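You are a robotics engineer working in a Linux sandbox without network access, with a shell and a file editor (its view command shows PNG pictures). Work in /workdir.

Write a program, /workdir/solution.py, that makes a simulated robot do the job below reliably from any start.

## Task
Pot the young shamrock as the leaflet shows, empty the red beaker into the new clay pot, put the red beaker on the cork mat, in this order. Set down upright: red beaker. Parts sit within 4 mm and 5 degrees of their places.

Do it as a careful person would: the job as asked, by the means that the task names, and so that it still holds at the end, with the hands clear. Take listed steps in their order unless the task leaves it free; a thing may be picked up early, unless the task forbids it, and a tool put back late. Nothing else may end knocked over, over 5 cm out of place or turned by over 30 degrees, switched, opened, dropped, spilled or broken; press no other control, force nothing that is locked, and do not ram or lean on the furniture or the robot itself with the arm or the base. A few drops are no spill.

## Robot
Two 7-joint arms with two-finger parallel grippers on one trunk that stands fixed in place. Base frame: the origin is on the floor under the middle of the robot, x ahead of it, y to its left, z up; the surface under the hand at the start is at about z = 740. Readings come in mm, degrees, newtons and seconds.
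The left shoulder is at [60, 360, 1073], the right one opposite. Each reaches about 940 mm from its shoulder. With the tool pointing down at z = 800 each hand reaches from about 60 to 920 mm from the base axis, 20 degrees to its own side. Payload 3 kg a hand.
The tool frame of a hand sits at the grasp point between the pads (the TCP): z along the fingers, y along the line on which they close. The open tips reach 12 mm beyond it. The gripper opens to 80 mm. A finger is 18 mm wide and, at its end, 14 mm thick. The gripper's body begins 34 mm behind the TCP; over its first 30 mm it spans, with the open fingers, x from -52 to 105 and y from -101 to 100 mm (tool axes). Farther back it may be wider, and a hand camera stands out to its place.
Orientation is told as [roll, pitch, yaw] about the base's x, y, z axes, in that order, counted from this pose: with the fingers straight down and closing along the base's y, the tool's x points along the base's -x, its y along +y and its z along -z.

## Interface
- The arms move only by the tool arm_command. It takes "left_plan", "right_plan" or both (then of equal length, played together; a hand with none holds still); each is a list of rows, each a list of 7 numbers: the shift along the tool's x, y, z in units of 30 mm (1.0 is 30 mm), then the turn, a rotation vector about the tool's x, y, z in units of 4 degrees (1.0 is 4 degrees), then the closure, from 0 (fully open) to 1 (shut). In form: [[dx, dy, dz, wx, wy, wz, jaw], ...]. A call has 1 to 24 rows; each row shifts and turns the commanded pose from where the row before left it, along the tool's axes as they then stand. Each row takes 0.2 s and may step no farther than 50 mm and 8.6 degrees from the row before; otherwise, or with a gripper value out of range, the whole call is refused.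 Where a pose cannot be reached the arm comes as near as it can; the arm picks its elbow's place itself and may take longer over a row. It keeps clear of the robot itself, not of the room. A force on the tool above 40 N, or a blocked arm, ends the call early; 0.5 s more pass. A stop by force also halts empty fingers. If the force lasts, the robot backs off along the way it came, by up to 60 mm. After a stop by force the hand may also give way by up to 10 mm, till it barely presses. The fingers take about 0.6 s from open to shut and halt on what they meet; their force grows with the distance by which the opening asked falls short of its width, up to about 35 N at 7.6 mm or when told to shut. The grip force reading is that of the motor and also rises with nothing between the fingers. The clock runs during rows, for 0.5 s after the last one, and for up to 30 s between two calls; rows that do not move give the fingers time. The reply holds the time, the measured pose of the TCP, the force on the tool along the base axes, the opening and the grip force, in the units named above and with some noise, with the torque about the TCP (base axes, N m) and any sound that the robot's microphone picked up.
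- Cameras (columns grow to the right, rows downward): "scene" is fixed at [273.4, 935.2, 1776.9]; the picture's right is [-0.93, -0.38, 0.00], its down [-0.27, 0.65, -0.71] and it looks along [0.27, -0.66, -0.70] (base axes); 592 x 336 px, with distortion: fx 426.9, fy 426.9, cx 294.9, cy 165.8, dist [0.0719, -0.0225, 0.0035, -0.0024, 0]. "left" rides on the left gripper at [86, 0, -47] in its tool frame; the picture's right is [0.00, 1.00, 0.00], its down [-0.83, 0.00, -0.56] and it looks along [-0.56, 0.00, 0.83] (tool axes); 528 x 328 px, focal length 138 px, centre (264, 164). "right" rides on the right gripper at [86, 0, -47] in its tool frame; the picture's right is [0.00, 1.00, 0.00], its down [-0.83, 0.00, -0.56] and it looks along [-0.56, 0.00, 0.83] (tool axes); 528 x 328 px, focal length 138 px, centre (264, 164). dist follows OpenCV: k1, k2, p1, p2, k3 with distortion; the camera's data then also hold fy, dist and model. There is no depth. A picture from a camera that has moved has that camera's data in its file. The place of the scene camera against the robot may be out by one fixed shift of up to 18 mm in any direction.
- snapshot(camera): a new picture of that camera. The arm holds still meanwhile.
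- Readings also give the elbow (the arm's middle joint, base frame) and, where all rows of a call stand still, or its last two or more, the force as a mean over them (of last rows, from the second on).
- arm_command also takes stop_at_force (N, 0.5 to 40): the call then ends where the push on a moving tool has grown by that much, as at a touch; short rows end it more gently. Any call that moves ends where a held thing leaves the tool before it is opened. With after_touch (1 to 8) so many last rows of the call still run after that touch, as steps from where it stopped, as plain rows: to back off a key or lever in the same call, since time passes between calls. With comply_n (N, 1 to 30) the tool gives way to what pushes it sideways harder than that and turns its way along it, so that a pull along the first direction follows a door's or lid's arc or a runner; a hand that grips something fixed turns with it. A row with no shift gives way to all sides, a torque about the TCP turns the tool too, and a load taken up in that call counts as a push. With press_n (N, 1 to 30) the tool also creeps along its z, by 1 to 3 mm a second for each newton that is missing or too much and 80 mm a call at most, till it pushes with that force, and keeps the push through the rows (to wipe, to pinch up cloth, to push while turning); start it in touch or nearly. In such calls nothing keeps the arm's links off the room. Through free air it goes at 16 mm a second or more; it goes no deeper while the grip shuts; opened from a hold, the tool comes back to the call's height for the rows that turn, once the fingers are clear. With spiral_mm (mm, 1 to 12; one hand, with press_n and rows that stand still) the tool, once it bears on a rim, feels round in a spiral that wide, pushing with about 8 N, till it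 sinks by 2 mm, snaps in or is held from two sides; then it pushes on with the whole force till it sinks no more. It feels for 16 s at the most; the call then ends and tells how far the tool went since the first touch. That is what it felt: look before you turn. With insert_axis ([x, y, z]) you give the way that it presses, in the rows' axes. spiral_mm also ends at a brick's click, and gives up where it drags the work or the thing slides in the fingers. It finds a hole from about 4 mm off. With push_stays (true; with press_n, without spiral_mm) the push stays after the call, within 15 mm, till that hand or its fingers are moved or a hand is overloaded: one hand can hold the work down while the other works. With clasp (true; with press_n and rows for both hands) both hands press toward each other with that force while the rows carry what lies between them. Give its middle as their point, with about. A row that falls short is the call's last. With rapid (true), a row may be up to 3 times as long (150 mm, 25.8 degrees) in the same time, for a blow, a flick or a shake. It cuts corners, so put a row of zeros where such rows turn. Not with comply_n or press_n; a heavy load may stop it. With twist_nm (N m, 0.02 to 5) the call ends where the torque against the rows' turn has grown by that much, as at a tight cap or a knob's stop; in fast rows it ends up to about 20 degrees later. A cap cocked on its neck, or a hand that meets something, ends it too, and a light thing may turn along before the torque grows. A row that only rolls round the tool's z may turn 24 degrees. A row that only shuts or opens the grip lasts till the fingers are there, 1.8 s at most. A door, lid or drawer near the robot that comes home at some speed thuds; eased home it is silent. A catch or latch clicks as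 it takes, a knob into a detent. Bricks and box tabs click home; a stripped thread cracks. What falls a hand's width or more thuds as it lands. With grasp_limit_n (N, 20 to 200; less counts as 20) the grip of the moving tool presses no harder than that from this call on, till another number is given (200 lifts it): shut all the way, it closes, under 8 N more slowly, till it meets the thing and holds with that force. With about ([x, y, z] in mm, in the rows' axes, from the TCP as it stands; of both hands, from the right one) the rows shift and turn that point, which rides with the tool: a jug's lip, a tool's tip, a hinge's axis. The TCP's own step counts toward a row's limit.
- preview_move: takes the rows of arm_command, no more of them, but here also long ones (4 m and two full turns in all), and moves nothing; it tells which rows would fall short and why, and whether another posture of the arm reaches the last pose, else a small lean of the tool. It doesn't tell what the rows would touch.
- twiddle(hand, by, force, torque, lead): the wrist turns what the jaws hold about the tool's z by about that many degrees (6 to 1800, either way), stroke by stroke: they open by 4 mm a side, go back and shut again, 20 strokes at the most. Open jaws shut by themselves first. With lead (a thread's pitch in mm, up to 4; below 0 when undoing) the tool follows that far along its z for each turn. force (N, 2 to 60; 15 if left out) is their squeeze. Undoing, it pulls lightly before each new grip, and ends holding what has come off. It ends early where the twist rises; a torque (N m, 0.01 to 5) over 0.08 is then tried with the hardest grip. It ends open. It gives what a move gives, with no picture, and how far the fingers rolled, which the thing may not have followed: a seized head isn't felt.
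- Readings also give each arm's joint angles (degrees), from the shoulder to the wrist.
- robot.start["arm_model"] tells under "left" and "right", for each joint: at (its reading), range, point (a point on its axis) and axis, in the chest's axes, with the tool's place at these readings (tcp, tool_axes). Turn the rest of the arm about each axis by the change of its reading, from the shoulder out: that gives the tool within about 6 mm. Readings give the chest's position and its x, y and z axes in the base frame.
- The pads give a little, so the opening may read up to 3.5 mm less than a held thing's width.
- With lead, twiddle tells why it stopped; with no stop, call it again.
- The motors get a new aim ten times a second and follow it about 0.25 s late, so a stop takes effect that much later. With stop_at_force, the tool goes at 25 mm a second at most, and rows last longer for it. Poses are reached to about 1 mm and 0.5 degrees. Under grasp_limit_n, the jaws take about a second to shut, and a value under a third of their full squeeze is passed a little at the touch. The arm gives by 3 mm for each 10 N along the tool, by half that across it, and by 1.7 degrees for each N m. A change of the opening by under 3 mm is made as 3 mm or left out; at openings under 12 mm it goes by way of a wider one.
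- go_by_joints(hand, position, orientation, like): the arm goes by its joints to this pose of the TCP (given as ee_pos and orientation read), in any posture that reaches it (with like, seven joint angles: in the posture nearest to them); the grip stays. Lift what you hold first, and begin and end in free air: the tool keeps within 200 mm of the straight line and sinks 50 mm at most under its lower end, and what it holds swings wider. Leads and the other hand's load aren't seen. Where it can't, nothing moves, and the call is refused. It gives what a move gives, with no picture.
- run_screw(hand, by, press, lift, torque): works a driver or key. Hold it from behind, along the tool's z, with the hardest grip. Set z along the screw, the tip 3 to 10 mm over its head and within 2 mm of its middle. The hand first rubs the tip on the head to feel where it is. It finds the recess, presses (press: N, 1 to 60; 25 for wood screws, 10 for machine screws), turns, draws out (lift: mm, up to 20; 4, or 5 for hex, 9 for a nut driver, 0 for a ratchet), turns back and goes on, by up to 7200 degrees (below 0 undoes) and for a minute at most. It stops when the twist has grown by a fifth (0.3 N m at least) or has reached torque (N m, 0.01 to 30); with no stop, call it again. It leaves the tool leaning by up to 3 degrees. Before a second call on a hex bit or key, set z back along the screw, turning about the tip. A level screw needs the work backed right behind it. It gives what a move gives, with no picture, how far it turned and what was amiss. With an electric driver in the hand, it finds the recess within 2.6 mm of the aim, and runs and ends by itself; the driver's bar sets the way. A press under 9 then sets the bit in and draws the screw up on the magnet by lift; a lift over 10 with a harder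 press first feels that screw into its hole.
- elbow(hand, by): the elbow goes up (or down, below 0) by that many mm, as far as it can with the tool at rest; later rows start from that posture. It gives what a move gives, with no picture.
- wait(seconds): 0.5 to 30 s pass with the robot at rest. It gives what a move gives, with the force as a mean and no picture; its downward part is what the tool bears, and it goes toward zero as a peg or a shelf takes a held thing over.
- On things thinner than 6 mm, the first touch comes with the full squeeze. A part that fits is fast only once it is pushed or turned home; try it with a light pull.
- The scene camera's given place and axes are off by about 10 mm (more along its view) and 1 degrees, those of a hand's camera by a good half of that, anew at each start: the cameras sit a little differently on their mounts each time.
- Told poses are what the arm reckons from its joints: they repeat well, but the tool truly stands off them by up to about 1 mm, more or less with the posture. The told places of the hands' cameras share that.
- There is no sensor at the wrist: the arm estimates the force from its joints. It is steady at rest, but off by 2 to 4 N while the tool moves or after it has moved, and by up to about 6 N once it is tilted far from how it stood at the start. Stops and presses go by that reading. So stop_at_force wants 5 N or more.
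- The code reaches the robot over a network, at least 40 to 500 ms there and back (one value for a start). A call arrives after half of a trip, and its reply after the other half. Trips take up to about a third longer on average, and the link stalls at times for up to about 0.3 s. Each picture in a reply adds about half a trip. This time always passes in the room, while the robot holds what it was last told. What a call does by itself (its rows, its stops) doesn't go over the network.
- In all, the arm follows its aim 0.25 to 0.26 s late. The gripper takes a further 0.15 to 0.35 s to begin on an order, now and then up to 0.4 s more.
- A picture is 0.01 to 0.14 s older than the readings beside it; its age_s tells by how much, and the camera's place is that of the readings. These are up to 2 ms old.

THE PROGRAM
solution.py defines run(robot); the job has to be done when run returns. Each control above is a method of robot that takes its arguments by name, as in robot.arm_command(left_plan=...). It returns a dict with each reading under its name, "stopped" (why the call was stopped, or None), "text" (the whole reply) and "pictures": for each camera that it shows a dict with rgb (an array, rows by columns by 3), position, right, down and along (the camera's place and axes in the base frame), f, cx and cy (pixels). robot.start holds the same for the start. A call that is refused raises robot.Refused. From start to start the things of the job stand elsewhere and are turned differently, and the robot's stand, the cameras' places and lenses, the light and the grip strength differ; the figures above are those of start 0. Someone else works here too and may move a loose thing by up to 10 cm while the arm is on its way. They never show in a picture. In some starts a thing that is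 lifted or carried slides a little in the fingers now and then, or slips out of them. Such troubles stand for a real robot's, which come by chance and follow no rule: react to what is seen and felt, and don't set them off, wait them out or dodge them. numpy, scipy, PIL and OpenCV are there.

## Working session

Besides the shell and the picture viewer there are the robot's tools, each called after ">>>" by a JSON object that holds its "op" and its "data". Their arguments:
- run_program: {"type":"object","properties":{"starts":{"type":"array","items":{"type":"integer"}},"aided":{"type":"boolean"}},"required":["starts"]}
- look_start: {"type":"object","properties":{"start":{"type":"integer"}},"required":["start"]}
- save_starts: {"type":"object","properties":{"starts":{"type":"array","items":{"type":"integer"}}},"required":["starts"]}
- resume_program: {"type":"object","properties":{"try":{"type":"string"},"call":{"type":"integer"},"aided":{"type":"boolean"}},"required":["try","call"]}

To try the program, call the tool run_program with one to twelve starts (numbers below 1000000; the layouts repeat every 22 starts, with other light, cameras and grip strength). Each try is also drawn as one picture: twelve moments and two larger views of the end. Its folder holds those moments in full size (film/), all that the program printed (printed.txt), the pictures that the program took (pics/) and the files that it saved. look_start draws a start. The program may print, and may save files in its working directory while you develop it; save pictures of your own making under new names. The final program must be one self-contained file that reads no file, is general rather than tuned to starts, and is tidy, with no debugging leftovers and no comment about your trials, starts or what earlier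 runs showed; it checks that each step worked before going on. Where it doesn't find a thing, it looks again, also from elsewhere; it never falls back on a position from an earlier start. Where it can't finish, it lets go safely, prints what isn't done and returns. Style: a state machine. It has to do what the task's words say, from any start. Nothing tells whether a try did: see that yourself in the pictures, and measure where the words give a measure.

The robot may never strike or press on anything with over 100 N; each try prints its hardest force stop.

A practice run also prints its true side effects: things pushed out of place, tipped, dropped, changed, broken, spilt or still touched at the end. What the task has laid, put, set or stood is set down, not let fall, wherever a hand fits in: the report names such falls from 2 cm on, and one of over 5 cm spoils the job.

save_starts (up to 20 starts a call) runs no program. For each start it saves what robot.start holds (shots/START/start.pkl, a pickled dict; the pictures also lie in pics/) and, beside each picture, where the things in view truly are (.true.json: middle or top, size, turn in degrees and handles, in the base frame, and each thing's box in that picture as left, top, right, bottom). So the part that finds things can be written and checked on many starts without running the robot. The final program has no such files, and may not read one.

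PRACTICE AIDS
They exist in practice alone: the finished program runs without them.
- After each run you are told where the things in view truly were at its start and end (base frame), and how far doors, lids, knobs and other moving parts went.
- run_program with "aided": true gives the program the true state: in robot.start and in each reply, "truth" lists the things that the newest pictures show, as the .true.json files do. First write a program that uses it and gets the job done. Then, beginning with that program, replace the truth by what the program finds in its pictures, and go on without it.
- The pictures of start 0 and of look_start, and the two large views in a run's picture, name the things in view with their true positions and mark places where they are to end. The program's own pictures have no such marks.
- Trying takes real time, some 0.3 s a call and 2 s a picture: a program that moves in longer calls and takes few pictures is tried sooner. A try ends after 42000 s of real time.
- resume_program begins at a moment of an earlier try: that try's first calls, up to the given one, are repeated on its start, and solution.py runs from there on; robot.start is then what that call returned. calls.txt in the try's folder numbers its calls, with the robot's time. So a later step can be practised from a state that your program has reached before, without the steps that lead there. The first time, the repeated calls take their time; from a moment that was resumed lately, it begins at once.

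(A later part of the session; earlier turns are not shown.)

```bash
cd /workdir; cat src/40_planner.py
```

```text
# ------------------------------------------------------------------------------------------------------- grips

# A way to take a thing: the tool's pose in the thing's frame, and how much it is disliked.
Grip = namedtuple("Grip", "tool cost")

# How a thing is handled: its grips, the jaws' opening before the grip, on the thing and by stages after it, the
# squeeze, how far above its seat it may be let go where the hand fits no deeper, and its play in the tool's axes.
# The beaker may cling to one pad, so the jaws close in on it once more to nudge it off.
Handling = namedtuple("Handling", "grips gap widths release squeeze drop play")

# The hand does not reach the pot's floor. A disc that falls flat may skid far aside, so it is let go tipped.
TIPPED = 9.0

# How far things move along their x while they are let go: away from a hand at the rim, or toward a low edge.
DRIFTS = {"saucer": -0.7, "pot": -0.5, "drainage disc": -0.3, "coir disc": 1.7}


def wall_grips(point, azimuth, lean, depth, sways=(0,)):
    """One finger on each side of a wall that faces an azimuth; the fingers lean inward and may sway along it."""
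    return [Grip(backed(frame(point, leaning(azimuth + 180, lean) @ turning(UP * side) @ turning((0, sway, 0))),
                        abs(sway) / 7 - depth), abs(sway) / 20) for side in (90, -90) for sway in sways]


def disc_grips(height):
    """The more the hand leans in the pot, the farther the disc has to fall; the last leans only serve to fetch it."""
    return [Grip(backed(frame(UP * (height - 4 + max(0, lean - 12) / 7), leaning(0, TIPPED + lean, camera_up)), 10),
                 abs(lean) / 5) for lean in (0, 7, -7, 14, -14, 19, 25, 31) for camera_up in (False, True)]


def tuft_grip(azimuth, radius, aside, height, skew, lean, cost):
    """A pinch on one tuft of leaves: the root ball is too soft to be gripped."""
    place = radius * heading(azimuth) + aside * heading(azimuth + 90) + UP * height
    return Grip(frame(place, leaning(azimuth + 180 + skew, lean)), cost)


HANDLING = {
    "stand": Handling([grip for azimuth, radius in ((0, 77.7), (90, 77.7), (180, 77.7), (270, 93.6)) for grip in
                       wall_grips(RECESS + radius * heading(azimuth) + UP * 21, azimuth, 0, 0, (0, 20, -20))],
                      68, (17, 56), (66,), 200, 0, (6, 1, 4, 3, 6, 2)),
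    "saucer": Handling(wall_grips((68.7, 0, 26.4), 0, 27, 2), 22, (2.5, 9), (18,), 200, 20, (6, 0.7, 4, 5, 8, 2)),
    "pot": Handling(wall_grips((67.5, 0, 86), 0, 7, 5), 34, (4.5, 12), (24,), 200, 0, (6, 1, 4, 8, 8, 2)),
    "drainage disc": Handling(disc_grips(12), 78, (51, 58), (57, 62), 20, 36, (3, 1, 3, 0, 0, 0)),
    "coir disc": Handling(disc_grips(13), 78, (51, 58), (57, 62), 20, 24, (3, 1, 3, 0, 0, 0)),
    "shamrock": Handling([tuft_grip(17, 13, -1.5, 104, -11, 22, 0), tuft_grip(17, 13, -1.5, 104, -11, 29, 0.3),
                          tuft_grip(165, 12, 2, 110, -4, 23, 2), tuft_grip(165, 12, 2, 110, -4, 29, 2.3),
                          tuft_grip(235, 13.5, 0, 105, -13, 13, 6), tuft_grip(306, 14, -6, 107, -13, 15, 10),
                          tuft_grip(306, 14, -6, 107, -13, 24, 12), tuft_grip(91, 8, 0, 109, -18, 15, 16)],
                         80, (28, 41), (44, 80), 20, 0, (4, 4, 1, 3, 3, 0)),
    "label": Handling([Grip(frame(UP * height, leaning(90, lean)), cost)
                       for lean, height, cost in ((20, 38, 0), (28, 38, 1), (35, 38, 2), (13, 42, 1.5), (7, 47, 3),
                                                  (19, 48, 3), (28, 48, 3), (-19, 48, 3), (-28, 48, 3))],
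                      72, (52, 57), (68,), 200, 0, (3, 0.5, 3, 0.5, 6, 1)),
    "beaker": Handling([Grip(backed(frame(UP * 58, leaning(0, 86, True)), 2), 0)],
                       80, (49, 58), (80, 62, 80), 200, 0, (6, 0.5, 2, 1, 8, 1)),
}
DISCS = ("drainage disc", "coir disc")
ROUND = ("saucer", "pot", *DISCS, "beaker")

# The pour: at each tilt of the beaker, how far its lip is from the pot's axis and above the pot's foot, and where it
# is in its sweep along the rim. Soil heaps up steeply, so the lip goes to and fro while most of it flows.
POUR = np.array([(0, 104, 250, 1), (30, 94, 226, 1), (60, 76, 168, 1), (80, 64, 122, 1), (100, 62, 93, 1),
                 (115, 62, 97, 1), (117.5, 63, 98, 0), (120, 63.5, 100, 1), (122.5, 64, 102, 0), (125, 65, 105, 1),
                 (127.5, 66, 108, 0), (140, 73, 124, 0)])
LEAD_IN = (0, 0.5, 1, 1.5, 2, 3)
LEG = 6
STAGES = np.transpose([np.interp([*LEAD_IN, *4 + np.arange(7 * LEG + 1) / LEG], range(len(POUR)), column)
                       for column in POUR.T])
LIP = np.array([29.0, 0.0, 140.0])

# One heap would reach the rim, so the soil goes to two places. The stages at which the lip is midway in its sweep,
# and at which half of the soil is out.
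MIDWAY, HALF = len(LEAD_IN) + 3 * LEG // 2, len(LEAD_IN) + 3 * LEG

# The ways to pour: where the lip ends, seen from the shamrock, on which side the hand is, and how wide the sweep is.
# The best come first: a narrow sweep makes a high heap, and the last crumbs glance off leaves that reach far out.
POURS = sorted(product(range(0, 360, 10), (90, -90, 60, -60), (65, 48, 30)),
               key=lambda pour: FOLIAGE[pour[0] // 10] - pour[2] / 2)


def spins(pose, step=15):
    return np.array([pose @ upright(yaw=yaw) for yaw in range(0, 360, step)])


def aspects(name, pose):
    """The poses that a thing may be said to have: a round one has many."""
    return spins(pose, 6 if name in DISCS else 15) if name in ROUND else pose[None]


def placings(name, pose):
    """The goals of setting a thing down. A goal is a sequence of the thing's poses."""
    return (spins(pose) if name in ROUND + ("shamrock",) else pose[None])[:, None]


def seatings(name, pose):
    """The goals of bringing a thing to its seat."""
    tip = frame((-DRIFTS.get(name, 0.0), 0, 0), turning((0, TIPPED * (name in DISCS), 0)))
    return placings(name, pose) @ tip


def nudgings(name, disc, seat):
    """The goals of pushing a disc in the pot to its seat with the label's stem, which gets deeper than a finger."""
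    goals = []
    for skew, lean, face in product((0, 15, -15, 30, -30), (28, 24, 32), (0, 180)):
        line = upright(*place_of(disc), bearing(place_of(seat - disc)) - 90 + skew)
        way = place_of(inverse(line) @ seat)[1]
        # The stem's face meets the disc's upper edge 5 mm above the stem's end.
        touch = frame((0, -SHAPES[name].radius, SHAPES[name].height), turning((-lean, 0, 0))) @ frame((0, -2, -5))
        goals.append([line @ shifted(touch, (0, y, 0)) @ upright(yaw=face) for y in (max(-1.0, way - 6.0), way)])
    return np.array(goals)


def pourings(world, earlier=None):
    """The goals of pouring, well away from an earlier one."""
    def stage(side, sweep, tilt, radius, height, share):
        # The beaker is skewed so that the hand stays off the leaves, and rolled so that the hand need not go so far.
        sense = np.sign(side)
        lip = upright(yaw=sense * sweep * share) @ upright(-radius, 0, height, -13 * sense)
        roll = side + (85 * sense - side) * share * sweep / 100
        return lip @ frame(axes=turning((0, tilt, 0))) @ upright(*-LIP, roll)

    swings = {kind: np.array([stage(*kind, *row) for row in STAGES]) for kind in {pour[1:] for pour in POURS}}
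    goals = np.array([upright(*place_of(world["pot"]), yaw_of(world["shamrock"]) + end + 180) @ swings[side, sweep]
                      for end, side, sweep in POURS])
    if earlier is None:
        return goals
    return goals[np.linalg.norm(apply((goals - earlier)[:, MIDWAY], LIP[None])[:, 0], axis=1) > 72]


# ---------------------------------------------------------------------------------------------------- planning

STANDOFF = 45.0

Transfer = namedtuple("Transfer", "cost arm name start grip joints goals")
Delivery = namedtuple("Delivery", "path goal")


def densified(poses, step=25.0, turn=10.0):
    dense = [poses[0]]
    for first, second in zip(poses, poses[1:]):
        count = int(max(np.divide(apart(first, second), (step, turn)))) + 1
        dense += [blend(first, second, share / count) for share in range(1, count + 1)]
    return np.array(dense)


def aloft(tool):
    """A tool pose, raised until the hand passes over everything on the table."""
    return shifted(tool, UP * max(0.0, TABLE + 350 - 100 * tool[2, 2] ** 2 - tool[2, 3]))


def assess(arm, tools, riders, world, margin):
    """The cost of each sequence of tool poses, infinite if it is out of reach or too tight, and its first posture."""
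    count, length = tools.shape[:2]
    costs, joints, gaps = np.full(count, np.inf), np.zeros((count, 7)), np.zeros(count)
    near = np.linalg.norm(place_of(backed(tools, HAND)) - arm.chain.shoulder, axis=-1).max(axis=1) < REACH
    gaps[near] = [world.clearance(sequence, riders).min() for sequence in tools[near]]
    free = gaps >= margin * arm.caution
    if free.any():
        postures, strain = arm.chain.solve(tools[free].reshape(-1, 4, 4), arm.caution)
        strain[arm.chain.clearance(postures, world) < 6 * arm.caution] = np.inf
        costs[free] = strain.reshape(-1, length).max(axis=1) + 20 / (gaps[free] + 5)
        joints[free] = postures[::length]
    return costs, joints


def passable(arm, joints, tools, world):
    """The last posture on a way through tool poses; None if the arm cannot follow it or would touch something."""
    postures, strain = arm.chain.trace(joints, densified(tools), arm.caution)
    free = np.isfinite(strain) and arm.chain.clearance(postures, world).min() > 5 * arm.caution - 1
    return postures[-1] if free else None


def assess_picks(arm, name, starts, grip, world):
    tools = starts @ grip
    before = backed(tools, STANDOFF)
    keys = np.stack([tools, before, shifted(before, UP * 60), np.array([aloft(tool) for tool in before])], axis=1)
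    return assess(arm, keys, gripper_points(HANDLING[name].gap), world.without(name), 2.0)


def assess_goals(arm, name, goals, grip, world):
    """The cost and first posture of each goal, and the goals raised to where the hand fits.

    Goals of several poses come in the order of their merit.
    """
    handling, world = HANDLING[name], world.without(name)
    riders = gripper_points(handling.release[-1])
    if goals.shape[1] > 1:
        riders = np.vstack([gripper_points(handling.widths[1]), apply(inverse(grip), SHAPES[name].skin)])
        costs, joints = assess(arm, goals[:, ::3] @ grip, riders, world.without(*DISCS), 1.0)
        for k in np.flatnonzero(np.isfinite(costs)):
            costs[k] += np.inf if passable(arm, joints[k], goals[k] @ grip, world) is None else 0.0
        return costs + np.linspace(0, 15, len(goals)), joints, goals
    goals, tight = goals.copy(), np.ones(len(goals), bool)
    # A thing that has slid upward in the jaws may have to drop that much farther.
    slide = max(0.0, min(each.tool[2, 3] for each in handling.grips) - grip[2, 3])
    for _ in range(int(handling.drop + slide) // 2):
        tight[tight] = world.clearance(goals[tight, 0] @ grip, riders, 3.0) < 1.5
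        if not tight.any():
            break
        goals[tight, 0, 2, 3] += 2
    tools = goals[:, 0] @ grip
    return (*assess(arm, np.stack([tools, backed(tools, STANDOFF)], axis=1), riders, world, 1.5), goals)


def carry_path(name, start, end, turn, nod, grip, world):
    """Poses of a thing from start to end: it turns about the vertical, nods on the way and passes low over others."""
    count = int(max(np.linalg.norm(place_of(end - start)[:2]) / 25, abs(turn) / 10, nod / 4)) + 2
    turned = frame(place_of(start), turning(UP * turn) @ start[:3, :3])
    shares = np.linspace(0, 1, count)[:, None]
    track = np.array([blend(turned, end, share) for share in shares])
    nods = np.minimum(1.0, 2 * np.sin(np.pi * shares)) * (0, nod, 0)
    track[:, :3, :3] = turning((shares - 1) * turn * UP) @ track[:, :3, :3] @ turning(nods)
    riders = np.vstack([SHAPES[name].skin, apply(grip, gripper_points(HANDLING[name].widths[1]))])
    track[1:-1, 2, 3] = min(start[2, 3], end[2, 3])
    tight = np.ones(count, bool)
    while tight.any():
        tight[tight] = world.clearance(track[tight], riders) < 22
        track[tight, 2, 3] += 8
    heights = maximum_filter1d(track[:, 2, 3], 5)
    track[:, 2, 3] = np.minimum(np.maximum.accumulate(heights), np.maximum.accumulate(heights[::-1])[::-1])
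    return track


def deliver(arm, joints, name, start, goal, grip, world):
    """The way on which an arm takes a held thing from its pose to just above a goal; None if there is none."""
    world = world.without(name)
    turn = wrapped(yaw_of(goal[0]) - yaw_of(start))
    turns = [turn, turn - 360 * np.sign(turn)][:1 + (abs(turn) > 90)]
    # A level hand gets from pointing left to pointing right only by nodding, which the deep beaker allows.
    for nod, turn in product((0, 60) if name == "beaker" else (0,), turns):
        path = carry_path(name, start, goal[0], turn, nod, grip, world)
        if passable(arm, joints, np.concatenate([[start], path, goal]) @ grip, world) is not None:
            return Delivery(path, goal)
    return None


def posture_change(first, second):
    return np.abs(first - second) @ (0.3, 0.3, 1.0, 0.3, 1.5, 0.5, 0.5)


def plan_delivery(arm, name, start, goals, world):
    """The best way to one of the goals for the thing that an arm holds."""
    grip = inverse(start) @ arm.pose
    costs, joints, goals = assess_goals(arm, name, goals, grip, world)
    costs += posture_change(joints, arm.joints) + np.linalg.norm(place_of(goals[:, 0] - start), axis=1) / 100
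    ways = (deliver(arm, arm.joints, name, start, goals[k], grip, world)
            for k in np.argsort(costs)[:12] if np.isfinite(costs[k]))
    return next(filter(None, ways), None)


def plan_transfer(arms, name, goals, world):
    """The best arm and grip to take a thing to one of the goals; None if there is none."""
    starts, options = aspects(name, world[name]), []
    for arm, grip in product(arms, HANDLING[name].grips):
        pick_costs, picks = assess_picks(arm, name, starts, grip.tool, world)
        if np.isfinite(pick_costs).any():
            goal_costs, places, raised_goals = assess_goals(arm, name, goals, grip.tool, world)
            costs = grip.cost + pick_costs[:, None] + goal_costs + posture_change(picks[:, None], places)
            options += [(Transfer(costs[i, j], arm, name, starts[i], grip.tool, picks[i], goals), raised_goals[j])
                        for i, j in zip(*np.nonzero(np.isfinite(costs)))]
    for transfer, goal in sorted(options, key=lambda option: option[0].cost)[:25]:
        arm, tool = transfer.arm, transfer.start @ transfer.grip
        before = backed(tool, STANDOFF)
        if (passable(arm, transfer.joints, [tool, before, aloft(before)], world.without(name)) is not None
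                and deliver(arm, transfer.joints, name, transfer.start, goal, transfer.grip, world)):
            return transfer
    return None


def free_spots(name, world, ground):
    """Places on the known ground where a thing can be put aside, and the room round it there."""
    spots = raised(grid_of(TABLE_REGION, 20.0), TABLE).reshape(-1, 3)
    spots = spots[[cv2.pointPolygonTest(ground, tuple(spot[:2]), True) > 0.7 * SHAPES[name].radius for spot in spots]]
    room = np.min([world.without(name).distance(spots + UP * z, 180.0, table=False) for z in (3, 80)], axis=0)
    room -= SHAPES[name].radius
    return spots[room > 14], room[room > 14]


def spread_spots(arms, name, world, ground, central):
    """A few free spots, well apart: the roomy and near ones first, and if asked those that both arms reach."""
    spots, room = free_spots(name, world, ground)
    reaches = [np.linalg.norm((spots - arm.chain.shoulder)[:, :2], axis=1) for arm in arms]
    reach = np.max(reaches, axis=0) if central else np.min(reaches, axis=0) + 30
    costs = np.maximum(reach, 730) / 30 + 100 / room + np.linalg.norm(spots - place_of(world[name]), axis=1) / 300
    for _ in range(8):
        if np.isfinite(costs).any():
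            spot = spots[costs.argmin()]
            costs[np.linalg.norm(spots - spot, axis=1) < 55] = np.inf
            yield spot


def pickable(arms, name, world):
    return any(np.isfinite(assess_picks(arm, name, aspects(name, world[name]), grip.tool, world)[0]).any()
               for arm, grip in product(arms, HANDLING[name].grips))


def plan_detour(arms, name, goals, world, ground, other, limit):
    """Put the thing itself, or another one that is in its way, aside, so that the transfer costs less than a limit."""
    if not pickable(arms, other, world):
        return None
    for spot in spread_spots(arms, other, world, ground, other == name):
        options = []
        for yaw in range(0, 360, 60) if other == name == "shamrock" else [0]:
            aside = upright(*spot, yaw)
            second = plan_transfer(arms, name, goals, world.moved(other, aside))
            if second and second.cost < limit:
                any_turn = other in ROUND or other != name
                options.append((second.cost, placings(other, aside) if any_turn else aside[None, None]))
        for _, asides in sorted(options, key=lambda option: option[0]):
            first = plan_transfer(arms, other, asides, world)
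            if first:
                return first
    return None


def plan_clearing(arms, name, goals, world, ground, loose):
    """Where no single detour helps, put the loose thing that is nearest to the thing or its goal farther away."""
    def nearness(place):
        return min(np.linalg.norm((place - place_of(pose))[:2]) for pose in (world[name], goals[0, -1]))

    for other in sorted(set(loose) - {name}, key=lambda other: nearness(place_of(world[other]))):
        for spot in spread_spots(arms, other, world, ground, False):
            if nearness(spot) > max(220.0, nearness(place_of(world[other])) + 50):
                transfer = plan_transfer(arms, other, placings(other, frame(spot)), world)
                if transfer:
                    return transfer
    return None


def plan_step(arms, name, goals, world, ground, loose):
    """The next transfer toward taking a thing to a goal; it may put a loose thing, or this one, aside first."""
    direct = plan_transfer(arms, name, goals, world)
    if direct and direct.cost < 15:
        return direct
    limit = direct.cost - 6 if direct else np.inf
    for other in loose:
        freed = other != name and plan_transfer(arms, name, goals, world.without(other))
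        detour = freed and freed.cost < limit and plan_detour(arms, name, goals, world, ground, other, limit)
        if detour:
            return detour
    relay = name in loose and plan_detour(arms, name, goals, world, ground, name, limit)
    return relay or direct or plan_clearing(arms, name, goals, world, ground, loose)


def assembled(world, stand):
    return World({**world, "stand": stand, **{name: stand @ seat for name, seat in SEATS.items()}})


def workable(arms, world, stand):
    """Whether, with the stand in this pose, a disc can be nudged any way, the label put in and the soil poured."""
    def easy(name, goals, world):
        transfer = plan_transfer(arms, name, goals, world)
        return transfer and transfer.cost < 16

    done = assembled(world, stand).without("beaker").moved("label", world["label"])
    disc, grip = done["drainage disc"], HANDLING["beaker"].grips[0].tool
    return (easy("label", (stand @ SEATS["label"])[None, None], done)
            and all(easy("label", nudgings("drainage disc", shifted(disc, 4 * heading(azimuth)), disc),
                         done.without("shamrock")) for azimuth in range(0, 360, 90))
            and any(np.isfinite(assess_goals(arm, "beaker", pourings(done), grip, assembled(done, stand))[0]).any()
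                    for arm in arms))


def plan_stand(arms, world, ground):
    """The smallest move of the stand that makes it workable; None if there is none."""
    def effort(stand):
        distance, turn = apart(stand, world["stand"])
        reach = min(np.linalg.norm(place_of(stand) - arm.chain.shoulder) for arm in arms)
        return distance / 44 + turn / 26 + 3 * (distance > 45 or turn > 27) + reach / 200

    stands = [shifted(world["stand"], distance * heading(azimuth)) @ upright(yaw=turn)
              for distance in (0, 30, 44, 70, 100, 140) for azimuth in range(0, 360 if distance else 1, 30)
              for turn in (0, 13, -13, 26, -26, 50, -50, 90, -90, 135, -135, 180)]
    skin = SHAPES["stand"].skin
    for stand in sorted(stands, key=effort) if pickable(arms, "stand", world) else ():
        if (min(cv2.pointPolygonTest(ground, tuple(p[:2]), True) for p in apply(stand, skin[::7])) > -15
                and world.without("stand").clearance(stand[None], skin, table=False)[0] > 10
                and workable(arms, world, stand)):
            transfer = plan_transfer(arms, "stand", stand[None, None], world)
            if transfer:
                return transfer
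    return None


def plan_pose(arm, tools, opening, world):
    """The easiest of some poses for an empty hand, and its posture; None if none will do."""
    costs, joints = assess(arm, tools[:, None], gripper_points(opening), world, 12.0)
    best = np.argmin(costs + posture_change(joints, arm.joints))
    return (tools[best], joints[best]) if np.isfinite(costs[best]) else None


def plan_peek(arm, name, start, target, side, world):
    """The way to a pose from which the camera of a loaded hand sees the target past one side of the load."""
    grip = inverse(start) @ arm.pose
    goals = []
    for axes in (spins(start) @ grip)[:, :3, :3]:
        eye = target - 380 * unit(axes @ (GAZE + (0, 0.9 * side, 0)) - 0.3 * UP)
        goals.append([frame(eye - axes @ LENS, axes) @ inverse(grip)])
    return plan_delivery(arm, name, start, np.array(goals), world)
```

```bash
cd /workdir; cat src/20_arm.py; cat debug_tail.py; cat mkresume.py; cat sm.sh; cat /tmp/nu.py
```

```text
# -------------------------------------------------------------------------------------------------------- arms

# How far the wrist lies behind the TCP, and how far it gets from the shoulder.
HAND, REACH = 207.0, 810.0

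# Balls that fill the forearm: their offsets from the wrist, sideways and toward the elbow, and their radii.
FOREARM = ((-8, 0, 55), (35, 0, 56), (80, 0, 59), (85, 60, 46), (80, 120, 44), (50, 180, 55), (0, 220, 62),
           (0, 300, 65))


class Chain:
    """The kinematics of one arm, for many postures at once."""

    def __init__(self, model, chest, chest_axes):
        axes, origin = np.array(chest_axes, float).T, np.array(chest, float)
        self.at = np.radians(model["at"])
        self.low, self.high = np.radians(model["range"]).T
        self.points = np.array(model["point"]) @ axes.T + origin
        self.axes = unit(np.array(model["axis"]) @ axes.T)
        self.tool = frame(axes @ model["tcp"] + origin, axes @ np.array(model["tool_axes"]).T)
        self.cross = np.array([np.cross(np.eye(3), axis) for axis in self.axes])
        self.shoulder = self.points[0]

    def forward(self, joints):
        """The tool's poses, and a point on each joint's axis with its direction."""
        count = len(joints)
        turned, moved = np.tile(np.eye(3), (count, 1, 1)), np.zeros((count, 3))
        points, axes = np.empty((count, 7, 3)), np.empty((count, 7, 3))
        for j, cross in enumerate(self.cross):
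            points[:, j], axes[:, j] = turned @ self.points[j] + moved, turned @ self.axes[j]
            angle = (joints[:, j] - self.at[j])[:, None, None]
            turned = turned @ (np.eye(3) + np.sin(angle) * cross + (1 - np.cos(angle)) * (cross @ cross))
            moved = points[:, j] - turned @ self.points[j]
        poses = np.tile(np.eye(4), (count, 1, 1))
        poses[:, :3, :3], poses[:, :3, 3] = turned, moved
        return poses @ self.tool, points, axes

    def converge(self, joints, goals, rounds):
        """Postures near the given ones that reach the goals with the elbow up, and whether they do."""
        joints = joints.copy()
        for left in range(rounds, -1, -1):
            poses, points, axes = self.forward(joints)
            twist = Rotation.from_matrix(goals[..., :3, :3] @ np.swapaxes(poses[:, :3, :3], 1, 2)).as_rotvec()
            error = np.hstack([(place_of(goals) - place_of(poses)) / 300, twist])
            size = np.linalg.norm(error, axis=1)
            if not left:
                return joints, size < 0.004
            error *= np.minimum(1.0, 0.4 / np.maximum(size, 1e-9))[:, None]
            effect = np.concatenate([np.cross(axes, place_of(poses)[:, None] - points) / 300, axes], axis=2)
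            drift = np.zeros_like(joints)
            drift[:, 2] = -0.2 * joints[:, 2] * (left > 2)
            error -= np.einsum("nj,njk->nk", drift, effect)
            normal = np.swapaxes(effect, 1, 2) @ effect + 1e-3 * np.eye(6)
            joints += drift + (effect @ np.linalg.solve(normal, error[..., None]))[..., 0]
            joints[:, :6] = np.clip(joints[:, :6], self.low[:6], self.high[:6])

    def strain(self, joints, caution):
        """How awkward postures are; infinite next to a joint's stop, a stretched elbow or a straight wrist."""
        room = np.degrees(np.minimum(joints - self.low, self.high - joints))
        room[:, 3] = np.minimum(room[:, 3], np.degrees(joints[:, 3]) - 32)
        room[:, 5] = np.minimum(room[:, 5], np.degrees(joints[:, 5]) - 8)
        return np.where(room.min(axis=1) > 7 * caution, ((14 / np.maximum(room, 1.0)) ** 2).sum(axis=1), np.inf)

    def solve(self, goals, caution=1.0):
        """The easiest posture for each goal, and its strain."""
        wrists = np.radians([0.0, 100.0, -100.0])
        goals = np.repeat(goals, len(wrists), axis=0)
        reach = place_of(backed(goals, HAND)) - self.shoulder
        seeds = np.tile(np.radians([0.0, 20.0, 0.0, 95.0, 0.0, 85.0, 0.0]), (len(goals), 1))
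        seeds[:, 0] = np.arctan2(reach[:, 1], reach[:, 0]) * self.axes[0, 2]
        seeds[:, 4] = np.resize(wrists, len(goals))
        poses, _, axes = self.forward(seeds)
        roll = np.swapaxes(poses[:, :3, :3], 1, 2) @ goals[:, :3, :3]
        sense = np.sum(axes[:, 6] * poses[:, :3, 2], axis=1)
        seeds[:, 6] = sense * np.arctan2(roll[:, 1, 0] - roll[:, 0, 1], roll[:, 0, 0] + roll[:, 1, 1])
        joints, reached = self.converge(seeds, goals, 24)
        joints[:, 6] = (joints[:, 6] - self.low[6]) % (2 * np.pi) + self.low[6]
        strain = np.where(reached, self.strain(joints, caution), np.inf).reshape(-1, len(wrists))
        best = strain.argmin(axis=1)
        each = np.arange(len(best))
        return joints.reshape(-1, len(wrists), 7)[each, best], strain[each, best]

    def clearance(self, joints, world):
        """The gap that wrist and forearm leave in each posture; the forearm joins the wrist from one side."""
        poses, points, axes = self.forward(joints)
        elbow, wrist, aside = points[:, 3], points[:, 5], axes[:, 5]
        back = axes[:, 4] * np.sign(np.sum(axes[:, 4] * (elbow - wrist), axis=1, keepdims=True))
        balls = [(place_of(backed(poses, depth)), radius) for depth, radius in ((150, 48), (HAND, 56), (245, 50))]
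        balls += [(wrist + out * aside + up * back, radius) for out, up, radius in FOREARM]
        centres, radii = zip(*balls, (elbow, 65))
        return (world.distance(np.stack(centres, axis=1), 90.0) - radii).min(axis=1)

    def trace(self, joints, poses, caution):
        """The postures on a way through these poses, and the worst strain on it."""
        postures, joints = [], joints[None]
        for pose in poses:
            joints, reached = self.converge(joints, pose, 7)
            if not reached[0]:
                return None, np.inf
            postures.append(joints[0])
        postures = np.array(postures)
        return postures, self.strain(postures, caution).max()


class Arm:
    """One arm with its gripper. Both arms share one dict that holds the newest readings."""

    def __init__(self, robot, side, readings):
        self.robot, self.side, self.readings = robot, side, readings
        self.chain = Chain(readings["arm_model"][side], readings["chest position"], readings["chest axes"])
        self.outward = np.sign(self.chain.shoulder[1])
        self.closure, self.slipped = 0.0, False

    def read(self, name):
        return self.readings[self.side + "_" + name]

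    @property
    def pose(self):
        axes = Rotation.from_euler("xyz", self.read("orientation"), degrees=True).as_matrix() @ POINTING_DOWN
        return frame(self.read("ee_pos"), axes)

    @property
    def joints(self):
        return np.radians(self.read("joint angles"))

    @property
    def opening(self):
        return self.read("opening")

    @property
    def caution(self):
        """The share of its margins that a plan keeps: with a thing already in hand, a tighter way will do."""
        return 0.3 if self.closure == 1 else 1.0

    def command(self, rows, **options):
        self.readings.update(self.robot.arm_command(**{self.side + "_plan": rows}, **options))
        self.slipped |= "left the tool" in str(self.readings["stopped"])

    def follow(self, poses, step=30.0, turn=6.0, linger=1e-3, shake=0.0, **options):
        """Move through the poses, easing in and out. True if the tool got there.

        A row goes at most a step and a turn, and each leg lingers for at least so many rows. The tool may shake to
        and fro along its x on the way.
        """
        track = [self.pose] + list(poses)
        efforts = [max(*np.divide(apart(a, b), (step, turn)), linger) for a, b in zip(track, track[1:])]
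        marks = np.concatenate([[0.0], np.cumsum(efforts)])
        calls = int(np.ceil(marks[-1] / 22))
        count = int(np.ceil(marks[-1] / calls + 1.6))
        pace = np.minimum(1.0, np.minimum(np.arange(1, count + 1), np.arange(count, 0, -1)) / 2.5)
        for call in range(calls):
            rows, last = [], self.pose
            for row, mark in enumerate((call + np.cumsum(pace) / pace.sum()) * marks[-1] / calls, 1):
                leg = min(np.searchsorted(marks, mark), len(efforts)) - 1
                pose = blend(track[leg], track[leg + 1], (mark - marks[leg]) / efforts[leg])
                pose = pose @ frame((shake * (-1) ** row * (row < count), 0.0, 0.0))
                shift = last[:3, :3].T @ (place_of(pose) - place_of(last))
                rows.append([*(shift / 30).tolist(), *(turn_between(last, pose) / 4).tolist(), self.closure])
                last = pose
            self.command(rows, **options)
            distance, angle = apart(self.pose, last)
            if self.readings["stopped"] or distance > 5 or angle > 3:
                return False
        return True

    def swing(self, pose, joints):
        """Go by the joints to a pose, in the posture nearest to the given one. True if the tool got there."""
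        angles = Rotation.from_matrix(pose[:3, :3] @ POINTING_DOWN).as_euler("xyz", degrees=True)
        try:
            self.readings.update(self.robot.go_by_joints(hand=self.side, position=place_of(pose).tolist(),
                                                         orientation=angles.tolist(),
                                                         like=np.degrees(joints).tolist()))
        except self.robot.Refused:
            return False
        distance, angle = apart(self.pose, pose)
        return distance < 8 and angle < 4

    def set_jaws(self, opening, **options):
        self.closure = float(np.clip(1 - opening / 80, 0.0, 1.0))
        self.command([[0.0] * 6 + [self.closure]], **options)
        self.slipped = False




import pickle as _pk, traceback as _tb, time as _time
def tilt_of(pose): return np.degrees(np.arccos(np.clip(pose[2, 2], -1.0, 1.0)))
_NAMES={'wooden pot stand':'stand','yellow name label':'label','glazed saucer':'saucer','new clay pot':'pot','drainage disc':'drainage disc','coir disc':'coir disc','young shamrock':'shamrock','red beaker':'beaker','cork mat':'mat','little label block':'block','leaflet':'leaflet'}
class _Spy:
    def __init__(s,r):
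        s.r=r; s.start=r.start; s.Refused=r.Refused; s.T={}; s.U={}; s.t=0; s.job=None; s.f=open('log.txt','w'); s.n=0; s.views=0; s.take(r.start,'start',{})
    def log(s,*a): print('%5.1f #%d'%(s.t,s.n),*a,file=s.f,flush=True)
    def take(s,rep,what,kw):
        s.t=rep.get('time_s',s.t); j=s.job
        if rep.get('stopped'): s.log('   STOP',what,str(rep['stopped'])[:90])
        txt=rep.get('text','')
        for line in txt.split('\n'):
            if any(w in line.lower() for w in ('sound','heard','short','spiral','felt')): s.log('   TEXT',line[:5],line[line.find('can:')+4:][:110] if 'can:' in line else line[:160],np.round(rep.get(j.arm.side+'_joint angles',0)) if j and j.arm else '')
        for t in rep.get('truth') or []:
            k=_NAMES.get(t['name'])
            if 'tuft' in t['name']: s.U[t['name'][:3]]=t
            if not k or 'centre' not in t: continue
            o=s.T.get(k); s.T[k]=t
            if o and j and not (j.name==k and j.arm and j.arm.closure==1):
                d=np.subtract(t['centre'],o['centre'])
                if np.linalg.norm(d[:2])>2.5: s.log('   MOVED',k,o['centre'],d,'yaw',t['yaw']-o['yaw'],'tilt',t['tilt'],what,'tcp',np.round(place_of(j.arm.pose)-o['centre']) if j.arm else '', '->',np.round(np.subtract(rep.get(j.arm.side+'_ee_pos',(0,0,0)),o['centre'])) if j.arm else '')
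    def __getattr__(s,n):
        f=getattr(s.r,n)
        def g(**k):
            s.n+=1
            try: rep=f(**k)
            except s.Refused as e: s.log('   REFUSED',n,str(e)[:150]); raise
            s.take(rep,n,k); return rep
        return g
    def err(s,k,P):
        t=s.T.get(k)
        if not t or P is None: return '?'
        h={'shamrock':23,'leaflet':0}.get(k,SHAPES[k].height/2); d=apply(P,UP[None]*h)[0]-t['centre']
        per={'stand':360,'mat':90,'label':360,'shamrock':360}.get(k)
        return 'e(%.1f,%.1f,%.1f'%tuple(d)+(' y%.0f'%((yaw_of(P)-t['yaw']+per/2)%per-per/2) if per else '')+(' t%.0f/%d'%(tilt_of(P),t['tilt']) if t['tilt'] or tilt_of(P)>.5 else '')+')'
    def miss(s,k):
        if k not in s.T or 'stand' not in s.T: return ''
        b=s.T['mat' if k=='beaker' else 'stand']; t=s.T[k]; P=upright(*b['centre'][:2],740,b['yaw'])@SEATS.get(k,np.eye(4))
        return 'TRUEMISS (%.1f,%.1f) z%d tilt%d'%(*((t['centre']-place_of(P))@P[:3,:3])[:2],t['foot_top_z'][0],t['tilt'])
def run(robot):
    S=_Spy(robot); job=S.job=Job(S); G=globals(); last={}
    def wrapf(n):
        f=G[n]
        def g(*a,**k):
            r=f(*a,**k); last[n]=r; return r
        G[n]=g
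    for n in ('fit','fit_foliage','search','measure','fit_holes','fit_brim'): wrapf(n)
    def F(k,w='measure'):
        r=last.get('fit',{}).get(k) if w=='fit' else last.get(w); return 's%.2f/%d %s'%(r.support,r.count,S.err(k,r.pose)) if r else ''
    def wrap(n,after):
        f=getattr(job,n)
        def g(*a,**k):
            t0=_time.process_time(); r=f(*a,**k); m=after(r,*a)
            if m is not None: S.log(n,m,'(%.0fs cpu)'%(_time.process_time()-t0) if n=='choose' else '')
            return r
        g.__name__=n; setattr(job,n,g)
    def looked(v,arm):
        S.views+=1
        if SAVE: _pk.dump(dict(rgb=v.rgb.astype(np.uint8),told=v.told,f=v.focal,c=v.centre,tool=v.tool,opening=v.opening,joints=arm.joints,load=dict(v.load),mount=v.camera.mount,white=v.camera.white,side=arm.side,world=dict(job.world),truth=dict(S.T)),open('v%03d.pkl'%S.views,'wb'))
    wrap('look',looked)
    nm=lambda r:getattr(r,'__name__',r)
    wrap('survey',lambda r:' '.join(k[:4]+S.err(k,p) for k,p in job.world.items() if k!='leaflet')+' mounts %s'%[np.round(place_of(c.mount),1).tolist() for c in job.cameras.values()])
    wrap('choose',lambda r:'== %s: PRESS'%job.todo[0] if nm(r)=='press' else r and '== %s: %s %s grip%d cost%.0f %s'%(job.todo[0],job.name,job.arm.side,[np.allclose(g.tool,job.transfer.grip) for g in HANDLING[job.name].grips].index(True),job.transfer.cost,'' if job.asides is None else 'ASIDE %s'%np.round(place_of(job.asides[0,0]))))
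    for n in ('approach','carry','divert','pour','recover'): wrap(n,lambda r:'-> '+nm(r) if nm(r) in('recover','divert','choose') else None)
    def slid():
        t=S.T.get(job.name); n=inverse(job.transfer.grip); h={'shamrock':23}.get(job.name,SHAPES[job.name].height/2)
        return np.round(apply(inverse(job.arm.pose),np.array([t['centre']]))[0]-apply(n,UP[None]*h)[0],1) if t else ''
    wrap('grasp',lambda r:'open %.1f -> %s intool %s'%(job.arm.opening,nm(r),slid()))
    wrap('set_down',lambda r:'-> %s goal z%.0f %s'%(nm(r),job.delivery.goal[0,2,3],S.miss(job.name)))
    jd=job.judge
    def judge():
        k=job.todo[0]
        if k!='soil' and job.miss()<20:
            B=job.world['stand']; S.log('SEEN',k,'%.1f'%job.miss(),'seen (%.1f,%.1f)'%tuple((place_of(job.world[k]-B@SEATS[k])@B[:3,:3])[:2]) if k in SEATS else '',S.miss(k),'yaw %.0f'%yaw_of(B))
        return jd()
    job.judge=judge
    wrap('confirm',lambda r,k,v:'v%d %s %s %s'%(S.views,k,r,F(k))) 
    wrap('weigh_up',lambda r,v:'v%d %s o%.1f prior%s %s'%(S.views,r,v.opening,S.err(job.name,v.load[job.name]),F(job.name,'fit_brim' if job.name=='beaker' else 'measure')))
    wrap('examine',lambda r,k,*a:'v%d %s %s '%(S.views,k,bool(r))+('%.2f %s'%(last['fit_foliage'].support,S.err(k,last['fit_foliage'].pose)) if k=='shamrock' and 'fit_foliage' in last else F(k)))
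    wrap('find',lambda r,k,*a:None if r and job.ground is None else 'v%d %s %s %.2f %s'%(S.views,k,r,last['search'][1],F(k,'fit_holes' if k[0]=='d' else 'fit')))
    wrap('seek',lambda r,k:'v%d %s %s %s'%(S.views,k,bool(r),S.err(k,job.world.get(k))))
    wrap('watch',lambda r,v:'v%d doubted %s'%(S.views,job.doubted) if job.doubted else None)
    ffs=job.feel_for_slot
    def feel(tool):
        n=S.n; r=ffs(tool); S.log('DABS',(S.n-n+1)//3,None if r is None else np.round(place_of(r-tool)@job.delivery.goal[0,:3,:3],1)[:2],'tilt',S.T['label']['tilt']); return r
    job.feel_for_slot=feel
    wrap('travel',lambda r,*a:None if r else 'FAILED')
    pour=job.pour
    def poured():
        G_=pourings(job.world); k_=np.abs(G_-job.delivery.goal)[:,:,:2].sum(axis=(1,2,3)).argmin(); R=apply(job.delivery.goal[-1],ring(29,140)); az=bearing(R[R[:,2].argmin()]-place_of(job.world['pot'])); S.log('POUR',POURS[k_],'az %.0f plant-rel %.0f'%(az,(az-S.T['shamrock']['yaw'])%360),S.err('pot',job.world['pot']),S.err('beaker',job.arm.pose@job.held),S.miss('shamrock')); r=pour(); S.log('POURED',S.miss('shamrock'),S.miss('coir disc'),S.miss('pot')); return r
    job.pour=poured
    nud=job.nudge
    def nudged():
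        k=job.todo[0]; a=S.miss(k); g=job.delivery.goal; r=nud(); S.log('NUDGE',k,a,'>',S.miss(k),'way %.1f az %.0f'%(apart(*g)[0],bearing(place_of(g[1]-g[0]))-S.T['stand']['yaw']),nm(r),S.miss('pot')); return r
    job.nudge=nudged
    rel=job.release
    def release():
        k=job.name
        if not job.holding() or not job.delivery: return rel()
        cen=lambda:np.array(S.T[k]['centre'],float)
        g=place_of(job.delivery.goal[0])+UP*{'shamrock':23}.get(k,SHAPES[k].height/2); a=cen(); t=S.T[k]['tilt']; o=job.arm.opening; P=job.arm.pose; rel(); b=cen()
        y=unit((job.delivery.goal[0] if k in DISCS else P)[:3,1]*(1,1,0))*(-1 if k in DISCS else 1); ax=np.column_stack([np.cross(UP,y),y,UP])
        S.log('REL',k[:4],'g%d'%[np.allclose(x.tool,job.transfer.grip) for x in HANDLING[k].grips].index(True),'o%.1f t%d'%(o,t),*np.round((a-g)@ax,1),'>',*np.round((b-g)@ax,1))
    job.release=release
    HOOK(job,S)
    try: job.run()
    except Exception: S.log(_tb.format_exc()); print(_tb.format_exc()[-300:])
    if not job.todo and AFTER:
        pot=place_of(job.world['pot'])
        for d in ((0,0,290),(-110,-90,250),(-110,90,250)): job.look_from(pot+d,pot+UP*40)
        job.park(job.arm)
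    S.log('END todo',job.todo,job.flaws,' '.join(k[:4]+' '+S.miss(k)[9:] for k in list(SEATS)+['beaker']))
SAVE=AFTER=True
def HOOK(job,S): pass
# mkresume.py run view first_todo -> prints tail that restores the job's state
import sys,pickle,glob,lib0
run,i,first=sys.argv[1],int(sys.argv[2]),sys.argv[3]; cams={}
for k in range(1,i+1):
    d=pickle.load(open('/workdir/runs/%s/v%03d.pkl'%(run,k),'rb')); cams[d['side']]=(d['mount'],d['white'])
    if k==11: g=d['world']
for k in range(i+1,200):
    if all(c[1] is not None for c in cams.values()): break
    e=pickle.load(open('/workdir/runs/%s/v%03d.pkl'%(run,k),'rb'))
    if cams[e['side']][1] is None: cams[e['side']]=(e['mount'],e['white'])
st=dict(cams={k:(m.tolist(),w.tolist()) for k,(m,w) in cams.items()},world={k:p.tolist() for k,p in d['world'].items()},g={k:p.tolist() for k,p in g.items()},side=d['side'],truth=d['truth'])
print('STATE=%r\nFIRST=%r\nMODEL=%r'%(st,first,lib0.MODEL))
print('''
_J=Job.__init__
def _init(self,robot):
    robot.start.setdefault('arm_model',MODEL); robot.start.setdefault('chest position',[0,0,1072.9]); robot.start.setdefault('chest axes',np.eye(3).tolist())
    _J(self,robot); robot.T.update(STATE['truth'])
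    if 'left_ee_pos' not in self.readings: self.readings.update(robot.wait(seconds=.5))
    for a in self.arms:
        self.cameras[a].mount,self.cameras[a].white=map(np.array,STATE['cams'][a.side])
        if a.side==STATE['side']: self.arm=a
    self.world=World({k:np.array(p) for k,p in STATE['world'].items()}); self.todo=self.todo[self.todo.index(FIRST):]
    self.ground=cv2.convexHull(np.vstack([apply(np.array(p),SHAPES[n].skin)[:,:2] for n,p in STATE['g'].items()]).astype(np.float32))
    self.survey=lambda:self.choose
Job.__init__=_init
''')
#!/bin/bash
# sm.sh RUN : condensed summary
for d in runs/$1_start*; do echo "== $d"; 
grep -E "choose" $d/log.txt | sed -E 's/.*== ([a-z]{3})[a-z ]*: ([a-z]{3})[a-z ]* (l|r)[a-z]* grip([0-9]+) cost([0-9]+) (A?).*/\1:\2\6/' | sed -E 's/^([a-z]{3}):\1/\1/' | tr '\n' ' '; echo
grep -E "NUDGE|DABS [2-9]|MOVED|->.*(recover|divert)|False|END|Error|left the tool|heard|REFUSED|FAILED" $d/log.txt | grep -vE "MOVED (drainage|coir) disc .* -(1[0-9]|2[0-9]|3[0-9])\.\] yaw" | sed -E 's/TRUEMISS //g; s/ tilt0//g; s/ e\([^)]*\)//g' | cut -c1-${2:-175}
done
import re,glob,numpy as np,sys
for d in sorted(glob.glob('/workdir/runs/*/log.txt')):
    r=d.split('/')[-2]
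    if int(r[:3])<108: continue
    L=open(d).read().split('\n')
    for i,l in enumerate(L):
        m=re.search(r'NUDGE (\w+) disc TRUEMISS \((\S+),(\S+)\).*?> TRUEMISS \((\S+),(\S+)\).*way (\S+) az (\S+)',l)
        if not m: continue
        a,b=np.array(m.group(2,3),float),np.array(m.group(4,5),float); w,az=float(m.group(6)),np.radians(float(m.group(7))); u=np.array([np.cos(az),np.sin(az)])
        wu=[x for x in L[:i] if 'weigh_up' in x][-1]; ch=[x for x in L[:i] if '==' in x][-1]
        sb=[x for x in L[:i] if 'SEEN' in x][-1:]; sa=[x for x in L[i:] if 'SEEN' in x][:1]
        g=lambda s:np.array(re.search(r'seen \((\S+),(\S+)\)',s).groups(),float)
        try: ds=g(sa[0])-g(sb[0])
        except Exception: ds=np.zeros(2)
        print(r[:3],r[9:],m.group(1)[:4],re.search(r'(left|right) grip\d+',ch).group(0),'want %.1f got %.1f seen %.1f (side %.1f) over %.1f'%(w-1,(b-a)@u,ds@u,np.cross(np.append(u,0),np.append(ds,0))[2],ds@u-w+1),wu[wu.find('o5'):][:95])
```

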